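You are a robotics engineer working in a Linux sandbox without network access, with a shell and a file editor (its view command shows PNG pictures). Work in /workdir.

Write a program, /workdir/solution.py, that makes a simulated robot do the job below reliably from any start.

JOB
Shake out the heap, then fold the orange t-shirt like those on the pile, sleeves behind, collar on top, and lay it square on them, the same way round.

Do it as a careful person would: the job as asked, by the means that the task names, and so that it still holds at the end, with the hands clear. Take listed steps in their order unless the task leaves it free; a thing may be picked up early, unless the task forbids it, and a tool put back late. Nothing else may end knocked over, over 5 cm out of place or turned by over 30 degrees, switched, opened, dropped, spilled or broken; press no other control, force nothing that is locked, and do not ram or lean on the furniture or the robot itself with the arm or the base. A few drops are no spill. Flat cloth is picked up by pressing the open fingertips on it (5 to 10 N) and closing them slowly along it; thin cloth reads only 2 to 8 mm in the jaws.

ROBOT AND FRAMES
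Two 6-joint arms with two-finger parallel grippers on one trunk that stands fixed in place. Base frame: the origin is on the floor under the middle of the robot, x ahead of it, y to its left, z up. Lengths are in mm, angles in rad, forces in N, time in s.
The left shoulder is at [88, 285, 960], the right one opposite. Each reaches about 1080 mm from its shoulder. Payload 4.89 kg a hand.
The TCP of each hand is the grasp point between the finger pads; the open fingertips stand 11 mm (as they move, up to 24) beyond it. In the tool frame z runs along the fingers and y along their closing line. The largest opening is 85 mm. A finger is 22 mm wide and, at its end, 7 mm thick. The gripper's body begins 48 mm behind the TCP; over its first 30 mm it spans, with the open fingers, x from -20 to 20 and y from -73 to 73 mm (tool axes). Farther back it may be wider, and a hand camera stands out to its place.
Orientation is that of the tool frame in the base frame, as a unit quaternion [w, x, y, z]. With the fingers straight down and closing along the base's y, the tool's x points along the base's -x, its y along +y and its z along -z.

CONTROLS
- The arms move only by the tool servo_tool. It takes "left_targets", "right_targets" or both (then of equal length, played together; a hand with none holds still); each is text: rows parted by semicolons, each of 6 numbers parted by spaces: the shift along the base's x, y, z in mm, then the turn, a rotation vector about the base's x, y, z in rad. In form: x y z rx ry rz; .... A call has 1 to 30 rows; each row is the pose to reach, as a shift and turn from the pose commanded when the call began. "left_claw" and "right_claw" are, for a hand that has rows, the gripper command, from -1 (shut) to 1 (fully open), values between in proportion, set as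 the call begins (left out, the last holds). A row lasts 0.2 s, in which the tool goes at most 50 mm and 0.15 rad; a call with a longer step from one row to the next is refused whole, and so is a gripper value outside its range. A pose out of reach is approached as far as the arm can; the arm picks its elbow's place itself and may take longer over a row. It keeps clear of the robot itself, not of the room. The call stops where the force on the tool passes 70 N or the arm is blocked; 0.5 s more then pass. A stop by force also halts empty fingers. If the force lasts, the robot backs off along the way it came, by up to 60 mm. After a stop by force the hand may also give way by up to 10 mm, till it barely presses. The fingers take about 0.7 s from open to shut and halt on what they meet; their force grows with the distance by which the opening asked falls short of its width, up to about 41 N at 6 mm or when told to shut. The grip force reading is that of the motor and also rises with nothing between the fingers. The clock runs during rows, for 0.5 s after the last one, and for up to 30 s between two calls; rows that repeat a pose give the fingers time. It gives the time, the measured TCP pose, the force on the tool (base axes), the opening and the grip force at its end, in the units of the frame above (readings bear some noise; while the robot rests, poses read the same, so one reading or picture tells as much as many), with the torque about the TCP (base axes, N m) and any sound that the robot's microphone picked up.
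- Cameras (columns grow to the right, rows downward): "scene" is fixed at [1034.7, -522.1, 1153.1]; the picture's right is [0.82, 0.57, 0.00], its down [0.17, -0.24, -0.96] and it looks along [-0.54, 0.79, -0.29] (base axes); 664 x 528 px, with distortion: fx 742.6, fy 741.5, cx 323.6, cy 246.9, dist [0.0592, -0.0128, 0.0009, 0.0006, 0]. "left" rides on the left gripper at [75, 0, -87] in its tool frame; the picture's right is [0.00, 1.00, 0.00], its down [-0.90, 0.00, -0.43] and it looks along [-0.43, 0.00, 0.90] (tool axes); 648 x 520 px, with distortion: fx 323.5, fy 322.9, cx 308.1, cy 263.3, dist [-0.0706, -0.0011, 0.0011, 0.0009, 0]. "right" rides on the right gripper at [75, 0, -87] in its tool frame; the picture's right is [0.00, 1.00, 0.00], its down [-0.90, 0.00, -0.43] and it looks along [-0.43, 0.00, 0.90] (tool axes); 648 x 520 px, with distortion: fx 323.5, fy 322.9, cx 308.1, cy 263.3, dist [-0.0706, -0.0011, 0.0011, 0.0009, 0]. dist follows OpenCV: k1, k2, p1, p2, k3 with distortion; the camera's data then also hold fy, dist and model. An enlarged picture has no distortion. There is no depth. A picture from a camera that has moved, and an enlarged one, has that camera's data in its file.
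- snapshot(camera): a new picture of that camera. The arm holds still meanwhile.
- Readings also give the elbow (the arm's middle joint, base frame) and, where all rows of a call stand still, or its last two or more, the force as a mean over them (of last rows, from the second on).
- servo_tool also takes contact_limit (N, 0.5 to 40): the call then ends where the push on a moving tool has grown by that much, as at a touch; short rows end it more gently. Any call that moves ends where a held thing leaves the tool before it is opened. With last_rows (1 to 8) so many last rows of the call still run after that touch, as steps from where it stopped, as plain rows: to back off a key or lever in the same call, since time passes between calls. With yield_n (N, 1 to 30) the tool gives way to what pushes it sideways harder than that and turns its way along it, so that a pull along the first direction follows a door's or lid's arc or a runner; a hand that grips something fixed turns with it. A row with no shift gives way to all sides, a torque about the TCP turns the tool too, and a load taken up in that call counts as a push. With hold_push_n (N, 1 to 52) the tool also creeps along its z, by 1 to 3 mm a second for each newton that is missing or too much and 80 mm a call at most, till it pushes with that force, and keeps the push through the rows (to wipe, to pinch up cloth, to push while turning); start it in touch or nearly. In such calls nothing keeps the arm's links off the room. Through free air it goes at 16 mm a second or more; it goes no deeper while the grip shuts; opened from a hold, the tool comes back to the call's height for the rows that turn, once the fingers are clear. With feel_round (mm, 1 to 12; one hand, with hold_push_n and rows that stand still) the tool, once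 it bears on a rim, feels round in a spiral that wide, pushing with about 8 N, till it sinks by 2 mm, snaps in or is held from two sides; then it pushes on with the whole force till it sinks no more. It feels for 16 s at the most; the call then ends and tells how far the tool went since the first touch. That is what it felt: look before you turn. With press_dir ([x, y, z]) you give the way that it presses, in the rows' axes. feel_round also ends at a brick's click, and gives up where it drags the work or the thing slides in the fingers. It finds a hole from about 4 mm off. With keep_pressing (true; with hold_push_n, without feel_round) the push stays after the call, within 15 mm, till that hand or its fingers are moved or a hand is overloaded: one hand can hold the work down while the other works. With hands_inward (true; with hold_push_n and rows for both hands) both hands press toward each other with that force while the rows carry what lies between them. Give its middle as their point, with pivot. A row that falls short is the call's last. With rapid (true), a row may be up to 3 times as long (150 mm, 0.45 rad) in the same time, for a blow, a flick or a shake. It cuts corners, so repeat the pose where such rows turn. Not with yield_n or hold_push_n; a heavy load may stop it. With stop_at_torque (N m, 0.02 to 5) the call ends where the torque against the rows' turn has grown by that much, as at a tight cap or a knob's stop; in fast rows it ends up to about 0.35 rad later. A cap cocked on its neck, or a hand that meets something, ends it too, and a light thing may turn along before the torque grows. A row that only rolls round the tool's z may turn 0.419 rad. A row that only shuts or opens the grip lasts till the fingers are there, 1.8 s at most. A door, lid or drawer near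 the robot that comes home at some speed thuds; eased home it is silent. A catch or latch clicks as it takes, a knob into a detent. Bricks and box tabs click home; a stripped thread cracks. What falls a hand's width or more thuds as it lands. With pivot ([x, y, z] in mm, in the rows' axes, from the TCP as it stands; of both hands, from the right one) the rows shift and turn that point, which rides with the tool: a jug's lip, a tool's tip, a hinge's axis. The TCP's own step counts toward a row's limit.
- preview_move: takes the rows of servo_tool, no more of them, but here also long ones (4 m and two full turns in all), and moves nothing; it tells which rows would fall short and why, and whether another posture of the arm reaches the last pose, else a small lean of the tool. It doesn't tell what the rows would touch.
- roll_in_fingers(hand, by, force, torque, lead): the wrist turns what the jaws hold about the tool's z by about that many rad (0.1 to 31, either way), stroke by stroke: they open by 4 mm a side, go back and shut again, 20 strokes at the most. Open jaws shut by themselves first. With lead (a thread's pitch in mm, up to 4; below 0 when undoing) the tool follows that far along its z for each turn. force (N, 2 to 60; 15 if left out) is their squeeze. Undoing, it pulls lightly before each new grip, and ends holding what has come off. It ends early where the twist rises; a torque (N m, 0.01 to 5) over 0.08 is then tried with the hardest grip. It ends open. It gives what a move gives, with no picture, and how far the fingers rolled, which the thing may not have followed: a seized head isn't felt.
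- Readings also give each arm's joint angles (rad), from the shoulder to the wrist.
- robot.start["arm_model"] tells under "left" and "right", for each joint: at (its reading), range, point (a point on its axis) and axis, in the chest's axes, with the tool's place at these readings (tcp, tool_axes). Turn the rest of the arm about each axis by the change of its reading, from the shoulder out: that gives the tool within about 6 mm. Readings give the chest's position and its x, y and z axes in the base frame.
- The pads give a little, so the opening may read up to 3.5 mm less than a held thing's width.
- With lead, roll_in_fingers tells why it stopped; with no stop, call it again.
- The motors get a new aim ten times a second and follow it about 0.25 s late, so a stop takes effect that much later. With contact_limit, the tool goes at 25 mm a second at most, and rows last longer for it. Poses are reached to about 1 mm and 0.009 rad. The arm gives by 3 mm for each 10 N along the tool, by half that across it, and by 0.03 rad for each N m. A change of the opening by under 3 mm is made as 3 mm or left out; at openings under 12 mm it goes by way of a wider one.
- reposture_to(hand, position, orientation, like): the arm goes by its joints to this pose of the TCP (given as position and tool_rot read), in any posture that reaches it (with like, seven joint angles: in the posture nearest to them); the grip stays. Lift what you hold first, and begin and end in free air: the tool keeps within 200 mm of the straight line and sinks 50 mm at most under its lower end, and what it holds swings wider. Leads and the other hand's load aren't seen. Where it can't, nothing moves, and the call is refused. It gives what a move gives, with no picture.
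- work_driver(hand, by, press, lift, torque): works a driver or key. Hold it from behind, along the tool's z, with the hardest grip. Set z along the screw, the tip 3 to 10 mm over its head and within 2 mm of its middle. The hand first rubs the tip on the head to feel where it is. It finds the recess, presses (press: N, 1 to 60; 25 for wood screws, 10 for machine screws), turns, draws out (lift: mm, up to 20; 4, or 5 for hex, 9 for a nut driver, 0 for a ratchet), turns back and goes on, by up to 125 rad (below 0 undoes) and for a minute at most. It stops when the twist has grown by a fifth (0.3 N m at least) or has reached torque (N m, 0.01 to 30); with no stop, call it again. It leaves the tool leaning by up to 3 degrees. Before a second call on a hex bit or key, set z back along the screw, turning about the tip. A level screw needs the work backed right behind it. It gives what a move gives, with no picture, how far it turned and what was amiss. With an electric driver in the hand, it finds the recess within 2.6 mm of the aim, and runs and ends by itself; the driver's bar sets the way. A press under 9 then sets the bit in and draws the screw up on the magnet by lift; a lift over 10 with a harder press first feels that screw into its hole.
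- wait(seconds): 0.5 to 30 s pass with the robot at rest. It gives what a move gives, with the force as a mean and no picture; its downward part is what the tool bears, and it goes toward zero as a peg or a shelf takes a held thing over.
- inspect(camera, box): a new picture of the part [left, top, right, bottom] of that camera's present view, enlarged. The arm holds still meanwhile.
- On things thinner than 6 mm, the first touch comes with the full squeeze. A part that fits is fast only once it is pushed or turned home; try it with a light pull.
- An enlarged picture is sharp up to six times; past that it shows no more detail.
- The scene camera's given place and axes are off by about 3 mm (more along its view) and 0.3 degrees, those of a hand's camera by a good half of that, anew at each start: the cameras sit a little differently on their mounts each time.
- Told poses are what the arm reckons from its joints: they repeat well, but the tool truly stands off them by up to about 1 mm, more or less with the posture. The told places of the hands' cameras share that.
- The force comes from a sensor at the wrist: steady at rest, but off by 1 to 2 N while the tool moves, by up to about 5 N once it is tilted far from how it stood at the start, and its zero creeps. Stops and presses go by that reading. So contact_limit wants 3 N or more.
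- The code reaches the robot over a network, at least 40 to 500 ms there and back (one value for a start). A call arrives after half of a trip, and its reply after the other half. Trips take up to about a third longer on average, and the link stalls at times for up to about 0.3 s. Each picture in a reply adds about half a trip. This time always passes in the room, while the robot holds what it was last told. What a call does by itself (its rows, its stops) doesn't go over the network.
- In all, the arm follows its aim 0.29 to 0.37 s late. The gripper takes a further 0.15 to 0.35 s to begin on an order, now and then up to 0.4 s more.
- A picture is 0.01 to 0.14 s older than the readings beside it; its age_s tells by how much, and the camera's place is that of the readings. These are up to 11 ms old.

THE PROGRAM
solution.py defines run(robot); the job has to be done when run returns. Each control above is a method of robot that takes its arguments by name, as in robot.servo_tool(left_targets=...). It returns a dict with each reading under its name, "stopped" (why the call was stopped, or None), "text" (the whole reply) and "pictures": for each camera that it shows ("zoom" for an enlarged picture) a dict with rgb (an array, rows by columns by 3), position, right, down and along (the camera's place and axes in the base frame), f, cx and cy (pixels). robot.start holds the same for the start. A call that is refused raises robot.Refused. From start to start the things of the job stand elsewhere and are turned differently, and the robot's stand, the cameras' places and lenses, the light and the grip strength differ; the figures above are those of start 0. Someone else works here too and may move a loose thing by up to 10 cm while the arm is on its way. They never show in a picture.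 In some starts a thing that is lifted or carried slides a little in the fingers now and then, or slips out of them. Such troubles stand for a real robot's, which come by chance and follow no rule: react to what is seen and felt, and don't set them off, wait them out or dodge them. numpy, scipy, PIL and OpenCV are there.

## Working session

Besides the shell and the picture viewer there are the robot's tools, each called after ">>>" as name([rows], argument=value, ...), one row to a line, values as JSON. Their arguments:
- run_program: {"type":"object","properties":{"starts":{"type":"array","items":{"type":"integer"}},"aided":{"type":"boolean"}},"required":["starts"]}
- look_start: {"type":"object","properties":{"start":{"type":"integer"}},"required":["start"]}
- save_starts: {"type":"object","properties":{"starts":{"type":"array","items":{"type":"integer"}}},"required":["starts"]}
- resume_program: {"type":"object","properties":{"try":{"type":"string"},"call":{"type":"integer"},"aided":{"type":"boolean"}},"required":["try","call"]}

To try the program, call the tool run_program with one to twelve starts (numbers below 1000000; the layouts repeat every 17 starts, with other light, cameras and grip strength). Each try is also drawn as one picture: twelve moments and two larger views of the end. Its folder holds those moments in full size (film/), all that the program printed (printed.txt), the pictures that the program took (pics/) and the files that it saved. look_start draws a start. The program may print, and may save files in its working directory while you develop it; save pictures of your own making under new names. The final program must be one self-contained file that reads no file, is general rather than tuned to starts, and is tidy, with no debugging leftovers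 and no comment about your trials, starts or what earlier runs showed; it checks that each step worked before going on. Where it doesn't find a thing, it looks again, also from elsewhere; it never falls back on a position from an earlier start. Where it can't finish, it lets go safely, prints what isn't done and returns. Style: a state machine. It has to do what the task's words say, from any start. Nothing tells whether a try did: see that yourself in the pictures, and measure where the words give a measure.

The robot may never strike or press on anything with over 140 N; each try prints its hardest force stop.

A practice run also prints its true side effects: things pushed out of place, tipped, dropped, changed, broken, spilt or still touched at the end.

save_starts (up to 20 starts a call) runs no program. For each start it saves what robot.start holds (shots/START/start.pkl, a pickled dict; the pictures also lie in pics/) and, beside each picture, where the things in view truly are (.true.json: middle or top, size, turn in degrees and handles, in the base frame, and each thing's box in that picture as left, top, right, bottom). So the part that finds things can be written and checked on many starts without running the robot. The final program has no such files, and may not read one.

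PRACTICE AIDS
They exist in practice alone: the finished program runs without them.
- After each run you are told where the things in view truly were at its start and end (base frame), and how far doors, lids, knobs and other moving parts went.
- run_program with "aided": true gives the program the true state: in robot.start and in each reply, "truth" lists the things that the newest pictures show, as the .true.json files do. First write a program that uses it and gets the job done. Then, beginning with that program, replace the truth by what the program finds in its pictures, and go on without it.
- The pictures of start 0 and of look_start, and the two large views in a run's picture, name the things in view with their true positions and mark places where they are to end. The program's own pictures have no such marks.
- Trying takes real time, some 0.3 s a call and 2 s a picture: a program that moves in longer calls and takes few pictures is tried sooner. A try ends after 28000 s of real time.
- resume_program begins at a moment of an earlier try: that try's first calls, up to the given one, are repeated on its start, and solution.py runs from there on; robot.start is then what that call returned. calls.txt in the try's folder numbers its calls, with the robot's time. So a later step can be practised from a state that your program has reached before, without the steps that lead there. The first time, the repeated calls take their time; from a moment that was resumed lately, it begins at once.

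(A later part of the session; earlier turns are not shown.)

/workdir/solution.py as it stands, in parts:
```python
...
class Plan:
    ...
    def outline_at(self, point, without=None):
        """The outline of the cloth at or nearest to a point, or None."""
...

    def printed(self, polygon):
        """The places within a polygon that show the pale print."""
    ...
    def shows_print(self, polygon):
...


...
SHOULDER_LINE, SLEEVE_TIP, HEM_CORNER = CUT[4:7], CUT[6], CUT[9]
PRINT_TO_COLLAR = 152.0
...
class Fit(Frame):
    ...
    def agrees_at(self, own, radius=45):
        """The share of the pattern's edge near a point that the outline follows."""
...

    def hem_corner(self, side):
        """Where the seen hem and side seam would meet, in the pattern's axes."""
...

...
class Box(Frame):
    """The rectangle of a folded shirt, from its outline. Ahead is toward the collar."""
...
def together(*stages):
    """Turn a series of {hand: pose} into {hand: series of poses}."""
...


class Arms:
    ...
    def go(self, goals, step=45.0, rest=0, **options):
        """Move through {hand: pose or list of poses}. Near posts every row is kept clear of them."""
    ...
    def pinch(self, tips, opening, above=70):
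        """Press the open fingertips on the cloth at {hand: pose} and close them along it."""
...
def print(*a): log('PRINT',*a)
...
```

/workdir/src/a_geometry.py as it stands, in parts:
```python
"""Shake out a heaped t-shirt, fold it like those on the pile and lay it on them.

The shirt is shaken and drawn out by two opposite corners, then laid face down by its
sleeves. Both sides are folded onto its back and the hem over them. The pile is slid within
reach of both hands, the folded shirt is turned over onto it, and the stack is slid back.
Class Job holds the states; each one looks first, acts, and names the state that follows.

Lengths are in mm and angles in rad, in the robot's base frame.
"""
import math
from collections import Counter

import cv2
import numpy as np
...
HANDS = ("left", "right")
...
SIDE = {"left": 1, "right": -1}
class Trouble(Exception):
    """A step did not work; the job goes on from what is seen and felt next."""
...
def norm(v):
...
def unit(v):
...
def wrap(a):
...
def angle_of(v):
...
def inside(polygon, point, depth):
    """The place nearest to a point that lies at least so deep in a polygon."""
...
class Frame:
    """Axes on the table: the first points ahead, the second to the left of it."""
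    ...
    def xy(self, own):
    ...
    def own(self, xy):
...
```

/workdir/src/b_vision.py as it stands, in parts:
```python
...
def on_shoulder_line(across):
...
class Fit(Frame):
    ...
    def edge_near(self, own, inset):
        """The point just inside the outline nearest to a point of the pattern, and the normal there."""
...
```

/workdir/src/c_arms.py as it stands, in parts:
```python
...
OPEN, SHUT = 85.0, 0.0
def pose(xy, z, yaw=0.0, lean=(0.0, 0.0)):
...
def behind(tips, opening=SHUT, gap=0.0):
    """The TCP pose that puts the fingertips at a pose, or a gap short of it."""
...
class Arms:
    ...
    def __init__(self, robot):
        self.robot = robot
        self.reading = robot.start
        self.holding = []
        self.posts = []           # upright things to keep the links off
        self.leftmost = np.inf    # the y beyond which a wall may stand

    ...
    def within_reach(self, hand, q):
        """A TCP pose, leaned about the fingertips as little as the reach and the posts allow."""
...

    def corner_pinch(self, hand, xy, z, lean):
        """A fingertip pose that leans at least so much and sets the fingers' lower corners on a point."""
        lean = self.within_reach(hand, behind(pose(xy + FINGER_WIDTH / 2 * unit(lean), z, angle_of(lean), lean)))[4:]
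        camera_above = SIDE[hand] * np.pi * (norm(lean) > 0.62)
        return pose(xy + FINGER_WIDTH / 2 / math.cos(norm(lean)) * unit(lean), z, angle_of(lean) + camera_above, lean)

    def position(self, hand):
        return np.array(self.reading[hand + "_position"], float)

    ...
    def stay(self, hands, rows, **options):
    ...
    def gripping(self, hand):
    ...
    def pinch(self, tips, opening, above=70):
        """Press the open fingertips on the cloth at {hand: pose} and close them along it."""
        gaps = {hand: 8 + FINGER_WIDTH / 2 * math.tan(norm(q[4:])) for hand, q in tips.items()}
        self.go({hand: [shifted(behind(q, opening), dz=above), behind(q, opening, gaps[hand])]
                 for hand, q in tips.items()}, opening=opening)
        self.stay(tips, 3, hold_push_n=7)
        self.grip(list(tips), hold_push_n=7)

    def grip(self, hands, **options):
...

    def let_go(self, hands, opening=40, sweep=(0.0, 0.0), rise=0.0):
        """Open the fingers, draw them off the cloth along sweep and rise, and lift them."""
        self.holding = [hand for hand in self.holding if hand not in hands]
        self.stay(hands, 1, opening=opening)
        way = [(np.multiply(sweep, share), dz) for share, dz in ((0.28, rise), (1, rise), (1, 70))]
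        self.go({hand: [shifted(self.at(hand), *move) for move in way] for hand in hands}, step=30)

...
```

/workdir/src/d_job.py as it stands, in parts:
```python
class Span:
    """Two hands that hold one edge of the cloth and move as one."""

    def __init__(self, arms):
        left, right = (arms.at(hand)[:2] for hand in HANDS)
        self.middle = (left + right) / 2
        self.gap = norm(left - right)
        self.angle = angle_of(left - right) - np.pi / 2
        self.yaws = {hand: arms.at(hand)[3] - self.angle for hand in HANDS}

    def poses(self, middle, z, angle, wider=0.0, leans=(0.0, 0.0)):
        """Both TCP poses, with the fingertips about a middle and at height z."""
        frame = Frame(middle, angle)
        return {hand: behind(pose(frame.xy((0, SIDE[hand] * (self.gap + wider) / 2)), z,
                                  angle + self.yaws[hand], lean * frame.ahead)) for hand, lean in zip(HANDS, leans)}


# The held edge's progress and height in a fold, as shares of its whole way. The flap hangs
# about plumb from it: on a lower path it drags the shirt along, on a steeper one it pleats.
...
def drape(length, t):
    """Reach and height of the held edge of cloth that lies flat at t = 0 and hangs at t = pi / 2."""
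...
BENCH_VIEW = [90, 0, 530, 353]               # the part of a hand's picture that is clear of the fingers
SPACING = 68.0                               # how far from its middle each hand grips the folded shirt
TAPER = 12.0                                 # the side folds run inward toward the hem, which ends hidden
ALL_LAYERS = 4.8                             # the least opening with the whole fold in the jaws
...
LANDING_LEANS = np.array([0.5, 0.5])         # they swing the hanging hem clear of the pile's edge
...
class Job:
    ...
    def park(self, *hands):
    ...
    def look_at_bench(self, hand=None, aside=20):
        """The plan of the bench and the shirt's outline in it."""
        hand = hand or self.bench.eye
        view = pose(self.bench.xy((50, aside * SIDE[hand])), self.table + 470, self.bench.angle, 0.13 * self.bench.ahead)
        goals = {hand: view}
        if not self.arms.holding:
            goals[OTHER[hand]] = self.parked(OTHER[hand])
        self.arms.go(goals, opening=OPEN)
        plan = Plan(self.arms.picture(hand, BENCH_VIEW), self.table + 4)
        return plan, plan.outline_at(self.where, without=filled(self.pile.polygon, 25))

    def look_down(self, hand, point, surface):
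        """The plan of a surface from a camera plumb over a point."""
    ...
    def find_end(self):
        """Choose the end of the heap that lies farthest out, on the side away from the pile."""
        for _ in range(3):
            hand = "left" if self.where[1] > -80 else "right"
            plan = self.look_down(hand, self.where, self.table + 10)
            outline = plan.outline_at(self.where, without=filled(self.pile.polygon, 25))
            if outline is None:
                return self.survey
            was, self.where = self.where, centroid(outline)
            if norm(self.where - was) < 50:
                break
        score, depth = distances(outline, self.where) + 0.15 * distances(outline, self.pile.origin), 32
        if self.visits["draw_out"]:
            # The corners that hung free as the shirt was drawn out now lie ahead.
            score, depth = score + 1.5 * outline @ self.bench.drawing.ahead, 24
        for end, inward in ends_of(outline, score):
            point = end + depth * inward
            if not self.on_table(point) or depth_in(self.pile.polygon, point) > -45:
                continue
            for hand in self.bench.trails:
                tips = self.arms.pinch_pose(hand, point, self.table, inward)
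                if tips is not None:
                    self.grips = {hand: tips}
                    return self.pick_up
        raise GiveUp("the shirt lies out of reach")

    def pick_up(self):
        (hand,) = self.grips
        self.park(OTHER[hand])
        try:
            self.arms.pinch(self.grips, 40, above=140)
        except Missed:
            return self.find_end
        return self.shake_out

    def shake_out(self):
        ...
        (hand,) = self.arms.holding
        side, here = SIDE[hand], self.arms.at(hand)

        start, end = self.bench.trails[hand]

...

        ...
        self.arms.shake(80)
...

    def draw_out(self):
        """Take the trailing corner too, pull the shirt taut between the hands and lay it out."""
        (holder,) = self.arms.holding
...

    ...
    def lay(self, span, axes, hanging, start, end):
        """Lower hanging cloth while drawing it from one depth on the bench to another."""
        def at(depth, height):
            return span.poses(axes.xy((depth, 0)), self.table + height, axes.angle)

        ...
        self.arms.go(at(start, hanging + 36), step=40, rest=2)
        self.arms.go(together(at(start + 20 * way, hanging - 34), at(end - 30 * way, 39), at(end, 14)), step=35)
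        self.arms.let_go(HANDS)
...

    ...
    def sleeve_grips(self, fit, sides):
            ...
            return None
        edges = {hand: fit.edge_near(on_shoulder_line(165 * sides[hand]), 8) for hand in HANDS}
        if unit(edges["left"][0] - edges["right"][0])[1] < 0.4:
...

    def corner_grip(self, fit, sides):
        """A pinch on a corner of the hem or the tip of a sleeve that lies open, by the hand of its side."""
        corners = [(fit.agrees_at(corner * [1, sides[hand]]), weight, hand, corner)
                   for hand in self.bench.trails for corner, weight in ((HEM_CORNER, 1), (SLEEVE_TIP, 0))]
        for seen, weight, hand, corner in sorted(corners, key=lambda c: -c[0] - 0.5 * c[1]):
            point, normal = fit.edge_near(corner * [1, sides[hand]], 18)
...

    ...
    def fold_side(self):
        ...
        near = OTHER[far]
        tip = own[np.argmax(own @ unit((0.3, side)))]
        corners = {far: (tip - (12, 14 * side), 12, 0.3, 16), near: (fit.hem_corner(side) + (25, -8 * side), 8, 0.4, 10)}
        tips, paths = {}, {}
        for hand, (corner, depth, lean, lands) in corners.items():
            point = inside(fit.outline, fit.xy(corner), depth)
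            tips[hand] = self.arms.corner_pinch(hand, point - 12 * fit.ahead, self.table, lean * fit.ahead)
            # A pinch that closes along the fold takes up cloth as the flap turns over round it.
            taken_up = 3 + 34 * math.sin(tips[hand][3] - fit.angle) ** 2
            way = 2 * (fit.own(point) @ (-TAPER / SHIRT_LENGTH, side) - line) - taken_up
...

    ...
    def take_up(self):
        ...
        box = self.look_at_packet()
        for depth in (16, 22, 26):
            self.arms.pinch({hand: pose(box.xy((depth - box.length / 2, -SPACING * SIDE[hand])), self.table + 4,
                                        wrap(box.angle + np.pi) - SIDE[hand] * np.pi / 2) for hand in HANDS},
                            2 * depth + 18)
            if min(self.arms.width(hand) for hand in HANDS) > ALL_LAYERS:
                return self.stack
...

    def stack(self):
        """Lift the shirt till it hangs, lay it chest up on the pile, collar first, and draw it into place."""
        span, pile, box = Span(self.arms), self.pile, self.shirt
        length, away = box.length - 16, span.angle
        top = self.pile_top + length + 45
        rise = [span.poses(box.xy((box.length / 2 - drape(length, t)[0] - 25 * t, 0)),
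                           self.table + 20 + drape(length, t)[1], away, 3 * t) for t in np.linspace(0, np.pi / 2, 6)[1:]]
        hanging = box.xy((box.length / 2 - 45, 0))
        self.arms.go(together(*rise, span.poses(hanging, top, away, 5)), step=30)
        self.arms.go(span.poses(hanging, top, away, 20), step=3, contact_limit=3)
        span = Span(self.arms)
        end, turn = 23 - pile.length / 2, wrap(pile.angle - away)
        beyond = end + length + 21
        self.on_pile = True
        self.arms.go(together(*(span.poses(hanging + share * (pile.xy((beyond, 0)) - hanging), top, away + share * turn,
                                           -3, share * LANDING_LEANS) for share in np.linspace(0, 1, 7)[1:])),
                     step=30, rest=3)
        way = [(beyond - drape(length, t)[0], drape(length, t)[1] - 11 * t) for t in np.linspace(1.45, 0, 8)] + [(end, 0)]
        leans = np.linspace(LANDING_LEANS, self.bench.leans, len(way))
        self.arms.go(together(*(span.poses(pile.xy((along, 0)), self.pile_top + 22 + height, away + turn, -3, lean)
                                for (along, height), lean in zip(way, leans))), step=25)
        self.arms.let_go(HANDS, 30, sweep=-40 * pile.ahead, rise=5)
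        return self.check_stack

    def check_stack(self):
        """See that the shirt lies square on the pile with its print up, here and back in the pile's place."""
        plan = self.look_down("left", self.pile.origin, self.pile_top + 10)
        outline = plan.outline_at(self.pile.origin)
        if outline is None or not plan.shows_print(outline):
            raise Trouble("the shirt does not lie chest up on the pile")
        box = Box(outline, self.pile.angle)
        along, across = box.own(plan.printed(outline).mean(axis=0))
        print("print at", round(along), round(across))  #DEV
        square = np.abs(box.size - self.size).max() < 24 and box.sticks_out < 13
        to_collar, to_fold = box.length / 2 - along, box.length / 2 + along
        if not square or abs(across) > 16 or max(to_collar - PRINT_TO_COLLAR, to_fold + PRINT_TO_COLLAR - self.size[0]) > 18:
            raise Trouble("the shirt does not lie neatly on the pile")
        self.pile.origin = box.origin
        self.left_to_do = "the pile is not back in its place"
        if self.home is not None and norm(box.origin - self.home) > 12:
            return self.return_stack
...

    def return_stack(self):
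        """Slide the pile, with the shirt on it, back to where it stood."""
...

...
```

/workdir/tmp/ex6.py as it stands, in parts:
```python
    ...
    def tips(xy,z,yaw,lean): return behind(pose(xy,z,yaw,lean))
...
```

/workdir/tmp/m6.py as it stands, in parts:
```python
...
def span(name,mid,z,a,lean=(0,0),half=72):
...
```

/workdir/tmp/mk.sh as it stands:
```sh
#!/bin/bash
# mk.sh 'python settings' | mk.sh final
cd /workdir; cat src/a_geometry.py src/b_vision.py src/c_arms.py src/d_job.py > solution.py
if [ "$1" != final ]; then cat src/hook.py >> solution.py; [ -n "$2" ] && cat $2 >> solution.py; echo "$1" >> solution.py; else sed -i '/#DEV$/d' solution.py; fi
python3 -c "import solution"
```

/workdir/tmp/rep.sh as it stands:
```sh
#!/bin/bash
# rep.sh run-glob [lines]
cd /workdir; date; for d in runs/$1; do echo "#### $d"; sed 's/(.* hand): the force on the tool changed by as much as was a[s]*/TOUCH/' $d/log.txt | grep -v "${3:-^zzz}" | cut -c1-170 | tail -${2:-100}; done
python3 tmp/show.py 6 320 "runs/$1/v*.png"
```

```bash
cd /workdir && python3 - <<'E'
p='src/c_arms.py'; s=open(p).read()
old=s[s.index("    def corner_pinch("):s.index("    def position(self")]
new='''    def leaning_pinch(self, hand, xy, z, lean):
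        """A fingertip pose that leans at least so much and closes square to its lean."""
        lean = self.within_reach(hand, behind(pose(xy, z, angle_of(lean), lean)))[4:]
        camera_above = SIDE[hand] * np.pi * (norm(lean) > 0.62)
        return pose(xy, z, angle_of(lean) + camera_above, lean)

'''
s=s.replace(old,new)
s=s.replace('''        self.holding = []
        self.posts''','''        self.holding = []
        self.misses = 0           # pinches in a row that caught nothing
        self.posts''')
old=s[s.index("        self.grip(list(tips), hold_push_n=7)"):s.index("    def let_go(")]
new='''        self.stay(tips, 1, opening=SHUT, hold_push_n=7)
        if not all(self.gripping(hand) for hand in tips):
            self.let_go(tips)
            self.misses = (self.misses + 1) % 4
            raise (Missed if self.misses else Trouble)("the fingers closed on nothing")
        self.holding, self.misses = self.holding + list(tips), 0

'''
s=s.replace(old,new)
open(p,'w').write(s)
p='src/d_job.py'; s=open(p).read()
s=s.replace('''            point = inside(fit.outline, fit.xy(corner), depth)
            tips[hand] = self.arms.corner_pinch(hand, point - 12 * fit.ahead, self.table, lean * fit.ahead)
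''','''            point = inside(fit.outline, fit.xy(corner), depth + 3 * self.arms.misses)
            tips[hand] = self.arms.leaning_pinch(hand, point, self.table, lean * fit.ahead)
''').replace("taken_up = 3 + 34 *","taken_up = 3 + 48 *")
s=s.replace("edges = {hand: fit.edge_near(on_shoulder_line(165 * sides[hand]), 8) for hand in HANDS}","edges = {hand: fit.edge_near(on_shoulder_line(165 * sides[hand]), 8 + 4 * self.arms.misses) for hand in HANDS}")
s=s.replace('''        def at(depth, height):
            return span.poses(axes.xy((depth, 0)), self.table + height, axes.angle)''','''        def at(depth, height, slack=0):
            return span.poses(axes.xy((depth, 0)), self.table + height, axes.angle, -slack)''').replace("at(end, 14)), step=35)","at(end, 14, 8)), step=35)")
open(p,'w').write(s)
E
grep -n "\.grip(\|corner_pinch" src/*.py; tmp/mk.sh "STOP={'turn_shirt':1,'recover':0}; RESUME='/workdir/runs/057_start125/state_70_fold_side.pkl'"
```

```text
(no output)
```

>>> resume_program(try="057_start125", call=70)

```text
start 125: the program ran to its end; ended at 227 s after 29 calls; force stops 0; side effects: merch pile was pushed out of place; picture: runs/058_start125/film.png
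truly, at the start (base frame, mm): orange t-shirt middle [834.0, 276.0, 762.0], its own corners (two of the hem, then the upper outer ends) [[848.0, 198.0, 731.0], [832.0, 269.0, 731.0], [927.0, 336.0, 731.0], [764.0, 213.0, 731.0]], the middle of its top edge [848.0, 362.0, 735.0], 21% lying open; folded orange t-shirt middle [527.0, 359.0, 761.0], turned 10.0 degrees; folded orange t-shirt middle [527.0, 373.0, 740.0], turned 7.0 degrees
truly, at the end (base frame, mm): orange t-shirt middle [770.0, 215.0, 742.0], its own corners (two of the hem, then the upper outer ends) [[677.0, 270.0, 735.0], [654.0, 221.0, 732.0], [772.0, 262.0, 745.0], [752.0, 251.0, 744.0]], the middle of its top edge [664.0, 216.0, 731.0], 25% lying open; folded orange t-shirt middle [442.0, 665.0, 761.0], turned 9.0 degrees; folded orange t-shirt middle [442.0, 678.0, 740.0], turned 7.0 degrees
```

```bash
cd /workdir && tmp/rep.sh '058_*' 30
```

```text
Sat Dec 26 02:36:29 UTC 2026
#### runs/058_start125
73 r461 t172  L[828, 190, 764] y-0.95 l0.54 F[-1, 0, 3] w25.9 R[535, 132, 765] y0.36 l0.40 F[0, 0, -1] w26.2
74 r466 t174  L[829, 190, 762] y-0.95 l0.54 F[-1, 0, 3] w25.9 R[538, 132, 758] y0.36 l0.41 F[0, 0, 2] w26.2
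75 r478 t176  L[830, 187, 758] y-0.95 l0.54 F[-1, 1, 7] w2.4 R[539, 133, 758] y0.36 l0.41 F[-1, -1, 7] w2.4
76 r497 t179  L[762, 369, 766] y-0.94 l0.53 F[-1, 0, 6] w2.4 R[500, 245, 762] y0.37 l0.31 F[0, -1, 4] w2.4
77 r513 t182  L[762, 370, 765] y-0.94 l0.53 F[-1, 1, 5] w30.1 R[500, 245, 763] y0.37 l0.30 F[0, 0, -1] w30.4
78 r523 t184  L[762, 369, 835] y-0.94 l0.53 F[0, 0, 3] w30.4 R[498, 244, 829] y0.37 l0.30 F[0, 0, -2] w30.4
79 r529 t187  L[404, 583, 950] y0.35 l0.00 F[0, 0, 0] w85.0 R[514, -126, 950] y0.35 l0.01 F[0, 1, 0] w85.0
== fold_hem (after call 79) table 730.1 top 770.9 {1: 83.84723125228592, -1: np.float64(95.45626991855156)}
80 r531 t189  L[488, 314, 1200] y0.35 l0.14 F[0, 0, 0] w85.0 R[514, -126, 950] y0.35 l0.01 F[0, 1, 0] w85.0
   fit m0.85 c0.95 o0 a22 [875, 428]
82 r538 t193  L[463, 323, 761] y-1.18 l0.01 F[0, 0, 0] w40.2 R[514, 196, 762] y1.96 l0.01 F[0, 1, 1] w39.9
83 r546 t195  L[463, 323, 756] y-1.18 l0.01 F[-1, 0, 5] w40.2 R[515, 196, 756] y1.96 l0.01 F[-1, 0, 5] w39.9
84 r558 t196  L[464, 322, 758] y-1.18 l0.00 F[1, 0, 8] w4.9 R[515, 196, 758] y1.95 l0.00 F[0, 1, 8] w4.5
85 r577 t198  L[418, 304, 951] y-1.17 l0.01 F[0, 0, 0] w4.9 R[470, 178, 950] y1.96 l0.01 F[0, 1, 0] w3.8
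86 r587 t200  L[515, 344, 943] y-1.17 l0.00 F[0, 0, 0] w4.9 R[567, 218, 943] y1.96 l0.00 F[0, 0, 0] w3.8
PRINT collar 410 [[399.0, 103.0], [410.0, -61.0]]
89 r606 t203  L[647, 419, 778] y-1.12 l0.00 F[0, 0, 0] w4.9 R[702, 293, 777] y2.00 l0.18 F[-1, 1, 0] w3.8
90 r614 t204  L[647, 419, 778] y-1.12 l0.00 F[0, 0, 0] w30.1 R[702, 293, 777] y2.00 l0.18 F[0, 1, 0] w30.1
91 r623 t206  L[679, 433, 847] y-1.12 l0.00 F[0, 0, -1] w30.1 R[732, 305, 846] y2.01 l0.32 F[0, 0, -2] w30.1
== turn_shirt (after call 91) table 730.1 top 770.9 {1: 83.37232739680307, -1: 95.59068288378889}
92 r626 t210  L[605, 275, 1052] y-1.57 l0.27 F[0, 0, -2] w85.0 R[514, -126, 950] y0.35 l0.00 F[0, 1, 0] w85.0
   box [616, 332] [212, 170] a27.5 out2
94 r632 t214  L[404, 583, 950] y0.35 l0.00 F[1, 0, 0] w85.0
95 r636 t217  R[615, 331, 787] y-0.89 l0.06 F[0, 1, 0] w85.0
96 r648 t220 TOUCH R[615, 330, 755] y-0.89 l0.06 F[0, 1, 2] w85.0
97 r658 t221  R[615, 330, 755] y-0.89 l0.06 F[0, 1, 2] w85.0
98 r700 t226  R[764, 210, 752] y1.58 l0.10 F[-2, 2, 5] w85.0
99 r706 t227  R[764, 209, 820] y1.59 l0.12 F[0, 1, 0] w85.0
== turn_shirt (after call 99) table 730.1 top 770.9 {1: 83.37232739680307, -1: 95.59068288378889}
stop at turn_shirt
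```

View /workdir/tmp/a.png

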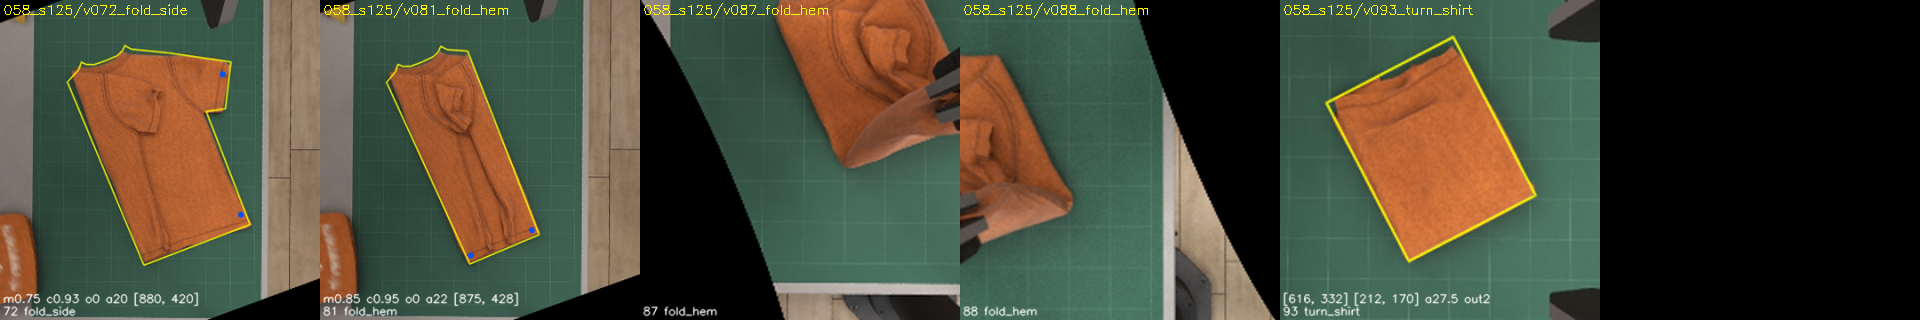

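```bash
cd /workdir && tmp/mk.sh final && awk 'length>120{print FILENAME":"FNR": "length": "$0}' src/[a-d]*.py; python3 -m pyflakes solution.py 2>&1 | head; python3 - <<'E'
import re,ast
s=open('/workdir/solution.py').read()
t=ast.parse(s)
names=[n.name for n in ast.walk(t) if isinstance(n,(ast.FunctionDef,ast.ClassDef))]+[x.id for n in t.body if isinstance(n,ast.Assign) for tt in n.targets for x in ast.walk(tt) if isinstance(x,ast.Name)]
print([n for n in set(names) if len(re.findall(r'\b'+n+r'\b',s))<2])
print([a for a in set(re.findall(r'self\.(\w+) =',s)) if len(re.findall(r'\.'+a+r'\b',s))<2])
E
wc solution.py
```

```text
src/d_job.py:161: 121:         view = pose(self.bench.xy((50, aside * SIDE[hand])), self.table + 470, self.bench.angle, 0.13 * self.bench.ahead)
src/d_job.py:474: 121:         corners = {far: (tip - (12, 14 * side), 12, 0.3, 16), near: (fit.hem_corner(side) + (25, -8 * side), 8, 0.4, 10)}
src/d_job.py:502: 122:         self.arms.pinch({hand: pose(strip.xy((0, SPACING * SIDE[hand])), self.table, strip.angle - SIDE[hand] * np.pi / 2)
src/d_job.py:594: 121:                            self.table + 20 + drape(length, t)[1], away, 3 * t) for t in np.linspace(0, np.pi / 2, 6)[1:]]
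src/d_job.py:605: 122:         way = [(beyond - drape(length, t)[0], drape(length, t)[1] - 11 * t) for t in np.linspace(1.45, 0, 8)] + [(end, 0)]
src/d_job.py:623: 125:         if not square or abs(across) > 16 or max(to_collar - PRINT_TO_COLLAR, to_fold + PRINT_TO_COLLAR - self.size[0]) > 18:
python3.13: No module named pyflakes
[]
[]
 1322  7621 63277 solution.py
```

```bash
cd /workdir && python3 - <<'E'
p='src/d_job.py'; s=open(p).read()
def rep(a,b):
    global s
    assert s.count(a)==1,a
    s=s.replace(a,b)
rep('''        hand = hand or self.bench.eye
        view = pose(self.bench.xy((50, aside * SIDE[hand])), self.table + 470, self.bench.angle, 0.13 * self.bench.ahead)
        goals = {hand: view}
''','''        hand, bench = hand or self.bench.eye, self.bench
        goals = {hand: pose(bench.xy((50, aside * SIDE[hand])), self.table + 470, bench.angle, 0.13 * bench.ahead)}
''')
rep('''        tip = own[np.argmax(own @ unit((0.3, side)))]
        corners = {far: (tip - (12, 14 * side), 12, 0.3, 16), near: (fit.hem_corner(side) + (25, -8 * side), 8, 0.4, 10)}
''','''        tip = own[np.argmax(own @ unit((0.3, side)))]
        corners = {far: (tip - (12, 14 * side), 12, 0.3, 16),
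                   near: (fit.hem_corner(side) + (25, -8 * side), 8, 0.4, 10)}
''')
rep('''        self.arms.pinch({hand: pose(strip.xy((0, SPACING * SIDE[hand])), self.table, strip.angle - SIDE[hand] * np.pi / 2)
                         for hand in HANDS}, 40)
''','''        self.arms.pinch(edge_grips(strip, self.table), 40)
''')
rep('''        for depth in (16, 22, 26):
            self.arms.pinch({hand: pose(box.xy((depth - box.length / 2, -SPACING * SIDE[hand])), self.table + 4,
                                        wrap(box.angle + np.pi) - SIDE[hand] * np.pi / 2) for hand in HANDS},
                            2 * depth + 18)
''','''        for depth in (16, 22, 26):
            fold = Frame(box.xy((depth - box.length / 2, 0)), box.angle + np.pi)
            self.arms.pinch(edge_grips(fold, self.table + 4), 2 * depth + 18)
''')
rep('''# The held edge's progress''','''def edge_grips(axes, z):
    """Pinches for both hands, side by side about the origin of some axes, that close along them."""
    return {hand: pose(axes.xy((0, SPACING * SIDE[hand])), z, axes.angle - SIDE[hand] * np.pi / 2) for hand in HANDS}


# The held edge's progress''')
rep("SPACING = 68.0                               # how far from its middle each hand grips the folded shirt\n","")
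rep('''class Span:
''','''# ---------------------------------------------------------------- handling cloth

SPACING = 68.0    # how far from its middle each hand grips the folded shirt


class Span:
''')
old=s[s.index("    def stack(self):"):s.index("    def return_stack(self):")]
new='''    def stack(self):
        """Lift the shirt till it hangs, lay it chest up on the pile, collar first, and draw it into place."""
        span, pile, box = Span(self.arms), self.pile, self.shirt
        length, away = box.length - 16, span.angle
        top = self.pile_top + length + 45

        def lifted(t):
            reach, height = drape(length, t)
            return span.poses(box.xy((box.length / 2 - reach - 25 * t, 0)), self.table + 20 + height, away, 3 * t)

        hanging = box.xy((box.length / 2 - 45, 0))
        self.arms.go(together(*map(lifted, np.linspace(0, np.pi / 2, 6)[1:]), span.poses(hanging, top, away, 5)), step=30)
        self.arms.go(span.poses(hanging, top, away, 20), step=3, contact_limit=3)
        span, turn = Span(self.arms), wrap(pile.angle - away)
        end = 23 - pile.length / 2
        beyond = end + length + 21

        def carried(share):
            middle = hanging + share * (pile.xy((beyond, 0)) - hanging)
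            return span.poses(middle, top, away + share * turn, -3, share * LANDING_LEANS)

        def laid(place, leans):
            return span.poses(pile.xy((place[0], 0)), self.pile_top + 22 + place[1], away + turn, -3, leans)

        self.on_pile = True
        self.arms.go(together(*map(carried, np.linspace(0, 1, 7)[1:])), step=30, rest=3)
        way = [np.multiply(drape(length, t), (-1, 1)) + (beyond, -11 * t) for t in np.linspace(1.45, 0, 8)] + [(end, 0)]
        self.arms.go(together(*map(laid, way, np.linspace(LANDING_LEANS, self.bench.leans, len(way)))), step=25)
        self.arms.let_go(HANDS, 30, sweep=-40 * pile.ahead, rise=5)
        return self.check_stack

    def check_stack(self):
        """See that the shirt lies square on the pile with its print up, here and back in the pile's place."""
        plan = self.look_down("left", self.pile.origin, self.pile_top + 10)
        outline = plan.outline_at(self.pile.origin)
        if outline is None or not plan.shows_print(outline):
            raise Trouble("the shirt does not lie chest up on the pile")
        box = Box(outline, self.pile.angle)
        along, across = box.own(plan.printed(outline).mean(axis=0))
        print("print at", round(along), round(across))  #DEV
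        square = np.abs(box.size - self.size).max() < 24 and box.sticks_out < 13
        # The print tells where the shirt's own ends lie within the outline of the whole stack.
        collar = along + PRINT_TO_COLLAR
        short = max(box.length / 2 - collar, collar - self.size[0] + box.length / 2)
        if not square or abs(across) > 16 or short > 18:
            raise Trouble("the shirt does not lie neatly on the pile")
        self.pile.origin = box.origin
        self.left_to_do = "the pile is not back in its place"
        if self.home is not None and norm(box.origin - self.home) > 12:
            return self.return_stack
        self.park(*HANDS)
        return None

'''
s=s.replace(old,new)
rep('''        self.arms.go(together(*map(lifted, np.linspace(0, np.pi / 2, 6)[1:]), span.poses(hanging, top, away, 5)), step=30)
''','''        rise = map(lifted, np.linspace(0, np.pi / 2, 6)[1:])
        self.arms.go(together(*rise, span.poses(hanging, top, away, 5)), step=30)
''')
rep('''        side, here = SIDE[hand], self.arms.at(hand)

        start, end''','''        side, here = SIDE[hand], self.arms.at(hand)
        start, end''')
rep('''        """Choose the end of the heap that lies farthest out, on the side away from the pile."""''','''        """Choose an end of the heap that lies far out, on the side away from the pile."""''')
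rep('''    def pick_up(self):
''','''    def pick_up(self):
        """Pinch the chosen corner with one hand."""
''')
rep('''"""Take the trailing corner too, pull the shirt taut between the hands and lay it out."""''','''"""Take the trailing corner too, pull the shirt taut between the hands, shake it and lay it out."""''')
rep('''        corners = [(fit.agrees_at(corner * [1, sides[hand]]), weight, hand, corner)
                   for hand in self.bench.trails for corner, weight in ((HEM_CORNER, 1), (SLEEVE_TIP, 0))]
        for seen, weight, hand, corner in sorted(corners, key=lambda c: -c[0] - 0.5 * c[1]):''','''        corners = [(fit.agrees_at(corner * [1, sides[hand]]), preference, hand, corner)
                   for hand in self.bench.trails for corner, preference in ((HEM_CORNER, 0.5), (SLEEVE_TIP, 0))]
        for seen, _, hand, corner in sorted(corners, key=lambda c: -c[0] - c[1]):''')
open(p,'w').write(s)
p='src/a_geometry.py'; s=open(p).read()
old=s[:s.index("import math")]
new='''"""Shake out a heaped t-shirt, fold it like those on the pile and lay it on them.

The shirt is shaken and drawn out by two opposite corners till its shoulders lie open, then
laid face down by its sleeves. Both sides are folded onto its back and the hem over them. The
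pile is slid within reach of both hands, the folded shirt is turned over onto it, and the stack
is slid back to where the pile stood.

Class Job holds the states; each one looks first, acts, and names the state that follows. A
slip or an untidy result leads through the state recover back to shaking out.

Lengths are in mm and angles in rad, in the robot's base frame.
"""
'''
s=s.replace(old,new); open(p,'w').write(s)
E
tmp/mk.sh final; awk 'length>120{print FNR": "length": "$0}' solution.py; grep -n "DEV" solution.py; grep -n -B3 -A3 '^# ------' solution.py | grep -c . ; tail -5 solution.py | cat -A | tail -4; cp solution.py keep/final_059.py; cp -r src keep/src_059
```

```text
55
$
$
def run(robot):$
    Job(robot).run()$
```

>>> run_program(starts=[118,119,120,121,123,124,126,127,128,129,173,176])

```text
start 118: the program ran to its end; ended at 466 s after 188 calls; force stops 0; side effects: none; picture: runs/059_start118/film.png
truly, at the start (base frame, mm): orange t-shirt middle [765.0, 200.0, 762.0], its own corners (two of the hem, then the upper outer ends) [[690.0, 228.0, 731.0], [760.0, 206.0, 731.0], [770.0, 90.0, 731.0], [746.0, 293.0, 731.0]], the middle of its top edge [832.0, 145.0, 735.0], 20% lying open; folded orange t-shirt middle [772.0, 463.0, 761.0], turned -72.0 degrees; folded orange t-shirt middle [785.0, 463.0, 740.0], turned -74.0 degrees
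truly, at the end (base frame, mm): orange t-shirt middle [759.0, 462.0, 783.0], its own corners (two of the hem, then the upper outer ends) [[826.0, 525.0, 777.0], [867.0, 437.0, 776.0], [765.0, 507.0, 784.0], [813.0, 440.0, 782.0]], the middle of its top edge [872.0, 502.0, 773.0], 29% lying open; folded orange t-shirt middle [779.0, 461.0, 761.0], turned -72.0 degrees; folded orange t-shirt middle [792.0, 460.0, 740.0], turned -75.0 degrees
Done: the shirt lies folded on the pile.

start 119: the program ran to its end; ended at 342 s after 142 calls; force stops 0; side effects: none; picture: runs/059_start119/film.png
truly, at the start (base frame, mm): orange t-shirt middle [836.0, 146.0, 762.0], its own corners (two of the hem, then the upper outer ends) [[758.0, 130.0, 731.0], [829.0, 148.0, 731.0], [898.0, 55.0, 731.0], [771.0, 214.0, 731.0]], the middle of its top edge [922.0, 134.0, 735.0], 20% lying open; folded orange t-shirt middle [872.0, 374.0, 761.0], turned -88.0 degrees; folded orange t-shirt middle [883.0, 368.0, 740.0], turned -91.0 degrees
truly, at the end (base frame, mm): orange t-shirt middle [858.0, 377.0, 784.0], its own corners (two of the hem, then the upper outer ends) [[938.0, 433.0, 776.0], [941.0, 346.0, 777.0], [871.0, 409.0, 791.0], [908.0, 342.0, 785.0]], the middle of its top edge [986.0, 372.0, 773.0], 29% lying open; folded orange t-shirt middle [876.0, 375.0, 761.0], turned -88.0 degrees; folded orange t-shirt middle [888.0, 369.0, 740.0], turned -91.0 degrees
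Done: the shirt lies folded on the pile.

start 120: the program ran to its end; ended at 343 s after 141 calls; force stops 0; side effects: none; picture: runs/059_start120/film.png
truly, at the start (base frame, mm): orange t-shirt middle [843.0, 281.0, 762.0], its own corners (two of the hem, then the upper outer ends) [[769.0, 310.0, 731.0], [838.0, 287.0, 731.0], [847.0, 171.0, 731.0], [825.0, 374.0, 731.0]], the middle of its top edge [909.0, 225.0, 735.0], 20% lying open; folded orange t-shirt middle [843.0, 563.0, 761.0], turned -90.0 degrees; folded orange t-shirt middle [853.0, 554.0, 740.0], turned -92.0 degrees
truly, at the end (base frame, mm): orange t-shirt middle [829.0, 567.0, 784.0], its own corners (two of the hem, then the upper outer ends) [[905.0, 598.0, 775.0], [910.0, 531.0, 779.0], [849.0, 604.0, 786.0], [845.0, 532.0, 780.0]], the middle of its top edge [955.0, 560.0, 773.0], 29% lying open; folded orange t-shirt middle [848.0, 561.0, 761.0], turned -91.0 degrees; folded orange t-shirt middle [858.0, 551.0, 740.0], turned -94.0 degrees
Done: the shirt lies folded on the pile.

start 121: the program ran to its end; ended at 401 s after 166 calls; force stops 0; side effects: none; picture: runs/059_start121/film.png
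truly, at the start (base frame, mm): orange t-shirt middle [774.0, 120.0, 762.0], its own corners (two of the hem, then the upper outer ends) [[696.0, 136.0, 731.0], [769.0, 125.0, 731.0], [797.0, 12.0, 731.0], [740.0, 209.0, 731.0]], the middle of its top edge [850.0, 77.0, 735.0], 21% lying open; folded orange t-shirt middle [807.0, 433.0, 761.0], turned -72.0 degrees; folded orange t-shirt middle [821.0, 433.0, 740.0], turned -75.0 degrees
truly, at the end (base frame, mm): orange t-shirt middle [795.0, 433.0, 785.0], its own corners (two of the hem, then the upper outer ends) [[859.0, 494.0, 776.0], [886.0, 421.0, 776.0], [816.0, 473.0, 784.0], [827.0, 405.0, 782.0]], the middle of its top edge [909.0, 474.0, 773.0], 29% lying open; folded orange t-shirt middle [815.0, 433.0, 761.0], turned -72.0 degrees; folded orange t-shirt middle [828.0, 433.0, 740.0], turned -75.0 degrees
Done: the shirt lies folded on the pile.

start 123: the program ran to its end; ended at 338 s after 141 calls; force stops 0; side effects: none; picture: runs/059_start123/film.png
truly, at the start (base frame, mm): orange t-shirt middle [825.0, 194.0, 762.0], its own corners (two of the hem, then the upper outer ends) [[748.0, 212.0, 731.0], [820.0, 199.0, 731.0], [846.0, 86.0, 731.0], [794.0, 283.0, 731.0]], the middle of its top edge [900.0, 149.0, 735.0], 21% lying open; folded orange t-shirt middle [898.0, 483.0, 761.0], turned -65.0 degrees; folded orange t-shirt middle [910.0, 478.0, 740.0], turned -67.0 degrees
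truly, at the end (base frame, mm): orange t-shirt middle [887.0, 481.0, 784.0], its own corners (two of the hem, then the upper outer ends) [[952.0, 567.0, 776.0], [1000.0, 473.0, 776.0], [901.0, 509.0, 783.0], [931.0, 452.0, 784.0]], the middle of its top edge [993.0, 530.0, 773.0], 29% lying open; folded orange t-shirt middle [903.0, 488.0, 761.0], turned -64.0 degrees; folded orange t-shirt middle [916.0, 484.0, 740.0], turned -67.0 degrees
Done: the shirt lies folded on the pile.

start 124: the program ran to its end; ended at 319 s after 142 calls; force stops 0; side effects: none; picture: runs/059_start124/film.png
truly, at the start (base frame, mm): orange t-shirt middle [792.0, 167.0, 762.0], its own corners (two of the hem, then the upper outer ends) [[713.0, 172.0, 731.0], [786.0, 171.0, 731.0], [829.0, 63.0, 731.0], [747.0, 250.0, 731.0]], the middle of its top edge [873.0, 134.0, 735.0], 21% lying open
truly, at the end (base frame, mm): orange t-shirt middle [850.0, 430.0, 784.0], its own corners (two of the hem, then the upper outer ends) [[925.0, 481.0, 775.0], [949.0, 397.0, 776.0], [866.0, 453.0, 783.0], [878.0, 402.0, 780.0]], the middle of its top edge [975.0, 436.0, 773.0], 29% lying open; folded orange t-shirt middle [866.0, 428.0, 761.0], turned -86.0 degrees; folded orange t-shirt middle [880.0, 424.0, 740.0], turned -89.0 degrees
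Done: the shirt lies folded on the pile.

start 126: the program ran to its end; ended at 350 s after 154 calls; force stops 0; side effects: none; picture: runs/059_start126/film.png
truly, at the start (base frame, mm): orange t-shirt middle [826.0, 234.0, 762.0], its own corners (two of the hem, then the upper outer ends) [[747.0, 229.0, 731.0], [819.0, 238.0, 731.0], [876.0, 136.0, 731.0], [770.0, 311.0, 731.0]], the middle of its top edge [910.0, 212.0, 735.0], 21% lying open; folded orange t-shirt middle [854.0, 571.0, 761.0], turned -122.0 degrees; folded orange t-shirt middle [856.0, 564.0, 740.0], turned -125.0 degrees
truly, at the end (base frame, mm): orange t-shirt middle [845.0, 582.0, 785.0], its own corners (two of the hem, then the upper outer ends) [[933.0, 576.0, 777.0], [884.0, 484.0, 775.0], [880.0, 588.0, 784.0], [858.0, 560.0, 776.0]], the middle of its top edge [947.0, 507.0, 773.0], 30% lying open
Done: the shirt lies folded on the pile.

start 127: the program ran to its end; ended at 433 s after 165 calls; force stops 0; side effects: none; picture: runs/059_start127/film.png
truly, at the start (base frame, mm): orange t-shirt middle [796.0, 36.0, 762.0], its own corners (two of the hem, then the upper outer ends) [[717.0, 45.0, 731.0], [790.0, 40.0, 731.0], [827.0, -70.0, 731.0], [755.0, 121.0, 731.0]], the middle of its top edge [874.0, -2.0, 735.0], 20% lying open; folded orange t-shirt middle [889.0, 365.0, 761.0], turned -80.0 degrees; folded orange t-shirt middle [902.0, 366.0, 740.0], turned -83.0 degrees
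truly, at the end (base frame, mm): orange t-shirt middle [875.0, 365.0, 785.0], its own corners (two of the hem, then the upper outer ends) [[947.0, 431.0, 774.0], [965.0, 342.0, 776.0], [893.0, 385.0, 793.0], [909.0, 328.0, 786.0]], the middle of its top edge [998.0, 383.0, 773.0], 27% lying open; folded orange t-shirt middle [896.0, 363.0, 761.0], turned -81.0 degrees; folded orange t-shirt middle [909.0, 363.0, 740.0], turned -83.0 degrees
Done: the shirt lies folded on the pile.

start 128: the program ran to its end; ended at 383 s after 141 calls; force stops 0; side effects: none; picture: runs/059_start128/film.png
truly, at the start (base frame, mm): orange t-shirt middle [863.0, 207.0, 762.0], its own corners (two of the hem, then the upper outer ends) [[789.0, 235.0, 731.0], [859.0, 213.0, 731.0], [869.0, 97.0, 731.0], [844.0, 300.0, 731.0]], the middle of its top edge [931.0, 153.0, 735.0], 21% lying open; folded orange t-shirt middle [788.0, 544.0, 761.0], turned -87.0 degrees; folded orange t-shirt middle [799.0, 538.0, 740.0], turned -90.0 degrees
truly, at the end (base frame, mm): orange t-shirt middle [779.0, 547.0, 784.0], its own corners (two of the hem, then the upper outer ends) [[858.0, 611.0, 778.0], [880.0, 519.0, 777.0], [809.0, 573.0, 789.0], [810.0, 508.0, 780.0]], the middle of its top edge [895.0, 543.0, 773.0], 28% lying open; folded orange t-shirt middle [791.0, 549.0, 761.0], turned -88.0 degrees; folded orange t-shirt middle [801.0, 542.0, 740.0], turned -91.0 degrees
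Done: the shirt lies folded on the pile.

start 129: the program ran to its end; ended at 361 s after 154 calls; force stops 0; side effects: none; picture: runs/059_start129/film.png
truly, at the start (base frame, mm): orange t-shirt middle [834.0, 241.0, 762.0], its own corners (two of the hem, then the upper outer ends) [[755.0, 241.0, 731.0], [828.0, 245.0, 731.0], [879.0, 140.0, 731.0], [784.0, 321.0, 731.0]], the middle of its top edge [917.0, 214.0, 735.0], 20% lying open
truly, at the end (base frame, mm): orange t-shirt middle [892.0, 566.0, 786.0], its own corners (two of the hem, then the upper outer ends) [[987.0, 563.0, 776.0], [960.0, 504.0, 775.0], [931.0, 589.0, 791.0], [904.0, 537.0, 776.0]], the middle of its top edge [1004.0, 530.0, 773.0], 26% lying open; folded orange t-shirt middle [908.0, 553.0, 761.0], turned -110.0 degrees; folded orange t-shirt middle [915.0, 551.0, 740.0], turned -112.0 degrees
Done: the shirt lies folded on the pile.

start 173: the program ran to its end; ended at 322 s after 133 calls; force stops 0; side effects: none; picture: runs/059_start173/film.png
truly, at the start (base frame, mm): orange t-shirt middle [828.0, 271.0, 762.0], its own corners (two of the hem, then the upper outer ends) [[822.0, 192.0, 731.0], [824.0, 265.0, 731.0], [933.0, 306.0, 731.0], [744.0, 228.0, 731.0]], the middle of its top edge [863.0, 351.0, 735.0], 21% lying open; folded orange t-shirt middle [552.0, 276.0, 761.0], turned 0.0 degrees; folded orange t-shirt middle [561.0, 286.0, 740.0], turned -2.0 degrees
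truly, at the end (base frame, mm): orange t-shirt middle [550.0, 260.0, 786.0], its own corners (two of the hem, then the upper outer ends) [[499.0, 345.0, 781.0], [609.0, 345.0, 775.0], [551.0, 280.0, 783.0], [510.0, 305.0, 784.0]], the middle of its top edge [560.0, 380.0, 773.0], 28% lying open; folded orange t-shirt middle [551.0, 284.0, 761.0], turned 2.0 degrees; folded orange t-shirt middle [560.0, 292.0, 740.0], turned -1.0 degrees
Done: the shirt lies folded on the pile.

start 176: the program ran to its end; ended at 345 s after 133 calls; force stops 0; side effects: none; picture: runs/059_start176/film.png
truly, at the start (base frame, mm): orange t-shirt middle [834.0, 276.0, 762.0], its own corners (two of the hem, then the upper outer ends) [[848.0, 198.0, 731.0], [832.0, 269.0, 731.0], [927.0, 337.0, 731.0], [764.0, 213.0, 731.0]], the middle of its top edge [847.0, 362.0, 735.0], 21% lying open; folded orange t-shirt middle [527.0, 359.0, 761.0], turned 10.0 degrees; folded orange t-shirt middle [527.0, 373.0, 740.0], turned 7.0 degrees
truly, at the end (base frame, mm): orange t-shirt middle [529.0, 343.0, 784.0], its own corners (two of the hem, then the upper outer ends) [[473.0, 422.0, 776.0], [567.0, 436.0, 777.0], [485.0, 363.0, 790.0], [491.0, 372.0, 784.0]], the middle of its top edge [508.0, 467.0, 773.0], 28% lying open; folded orange t-shirt middle [528.0, 369.0, 761.0], turned 10.0 degrees; folded orange t-shirt middle [528.0, 383.0, 740.0], turned 7.0 degrees
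Done: the shirt lies folded on the pile.
```

```bash
cd /workdir; ls runs | grep 059; cat tmp/show.py; ls runs/059_start118 runs/059_start118/film; ls runs/059_start118/pics | tail -5; cmp solution.py keep/final_059.py && echo same
```

```text
059_start118
059_start119
059_start120
059_start121
059_start123
059_start124
059_start126
059_start127
059_start128
059_start129
059_start173
059_start176
import sys,cv2,numpy as np,glob
# usage: show.py cols width files...
cols=int(sys.argv[1]); W=int(sys.argv[2]); ims=[]
for f in sys.argv[3:]:
    rot=f.startswith('r:'); f=f[2:] if rot else f
    for g in sorted(glob.glob(f)):
        a=cv2.imread(g)
        if rot: a=a[::-1,::-1].copy()
        a=cv2.resize(a,(W,int(W*a.shape[0]/a.shape[1])),interpolation=cv2.INTER_AREA)
        cv2.putText(a,g.replace('runs/','').replace('pics/','').replace('.png','').replace('start','s'),(3,14),0,0.45,(0,255,255),1); ims.append(a)
H=max(a.shape[0] for a in ims); ims=[np.pad(a,((0,H-a.shape[0]),(0,0),(0,0))) for a in ims]
while len(ims)%cols: ims.append(np.zeros_like(ims[0]))
cv2.imwrite('tmp/a.png',np.vstack([np.hstack(ims[i:i+cols]) for i in range(0,len(ims),cols)]))
runs/059_start118:
calls.txt
film
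film.png
pics
printed.txt
solution.py

runs/059_start118/film:
00_0s.png
01_28s.png
02_49s.png
03_75s.png
04_101s.png
05_132s.png
06_156s.png
07_197s.png
08_251s.png
09_315s.png
10_375s.png
11_466s.png
207_right.png
220_left.json
220_left.png
227_left.json
227_left.png
same
```

```bash
cd /workdir; fs=""; for d in runs/059_start*; do fs="$fs $(ls $d/pics/*_left.png | tail -1)"; done; echo $fs; python3 tmp/show.py 4 480 $fs; cp tmp/a.png tmp/top059.png; fs=""; for d in runs/059_start*; do fs="$fs $(ls $d/film/*.png | tail -1)"; done; python3 tmp/show.py 4 480 $fs; cp tmp/a.png tmp/end059.png; cat runs/059_start*/printed.txt
```

```text
runs/059_start118/pics/227_left.png runs/059_start119/pics/176_left.png runs/059_start120/pics/176_left.png runs/059_start121/pics/202_left.png runs/059_start123/pics/175_left.png runs/059_start124/pics/175_left.png runs/059_start126/pics/188_left.png runs/059_start127/pics/203_left.png runs/059_start128/pics/177_left.png runs/059_start129/pics/189_left.png runs/059_start173/pics/164_left.png runs/059_start176/pics/166_left.png
Done: the shirt lies folded on the pile.
Done: the shirt lies folded on the pile.
Done: the shirt lies folded on the pile.
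Done: the shirt lies folded on the pile.
Done: the shirt lies folded on the pile.
Done: the shirt lies folded on the pile.
Done: the shirt lies folded on the pile.
Done: the shirt lies folded on the pile.
Done: the shirt lies folded on the pile.
Done: the shirt lies folded on the pile.
Done: the shirt lies folded on the pile.
Done: the shirt lies folded on the pile.
```

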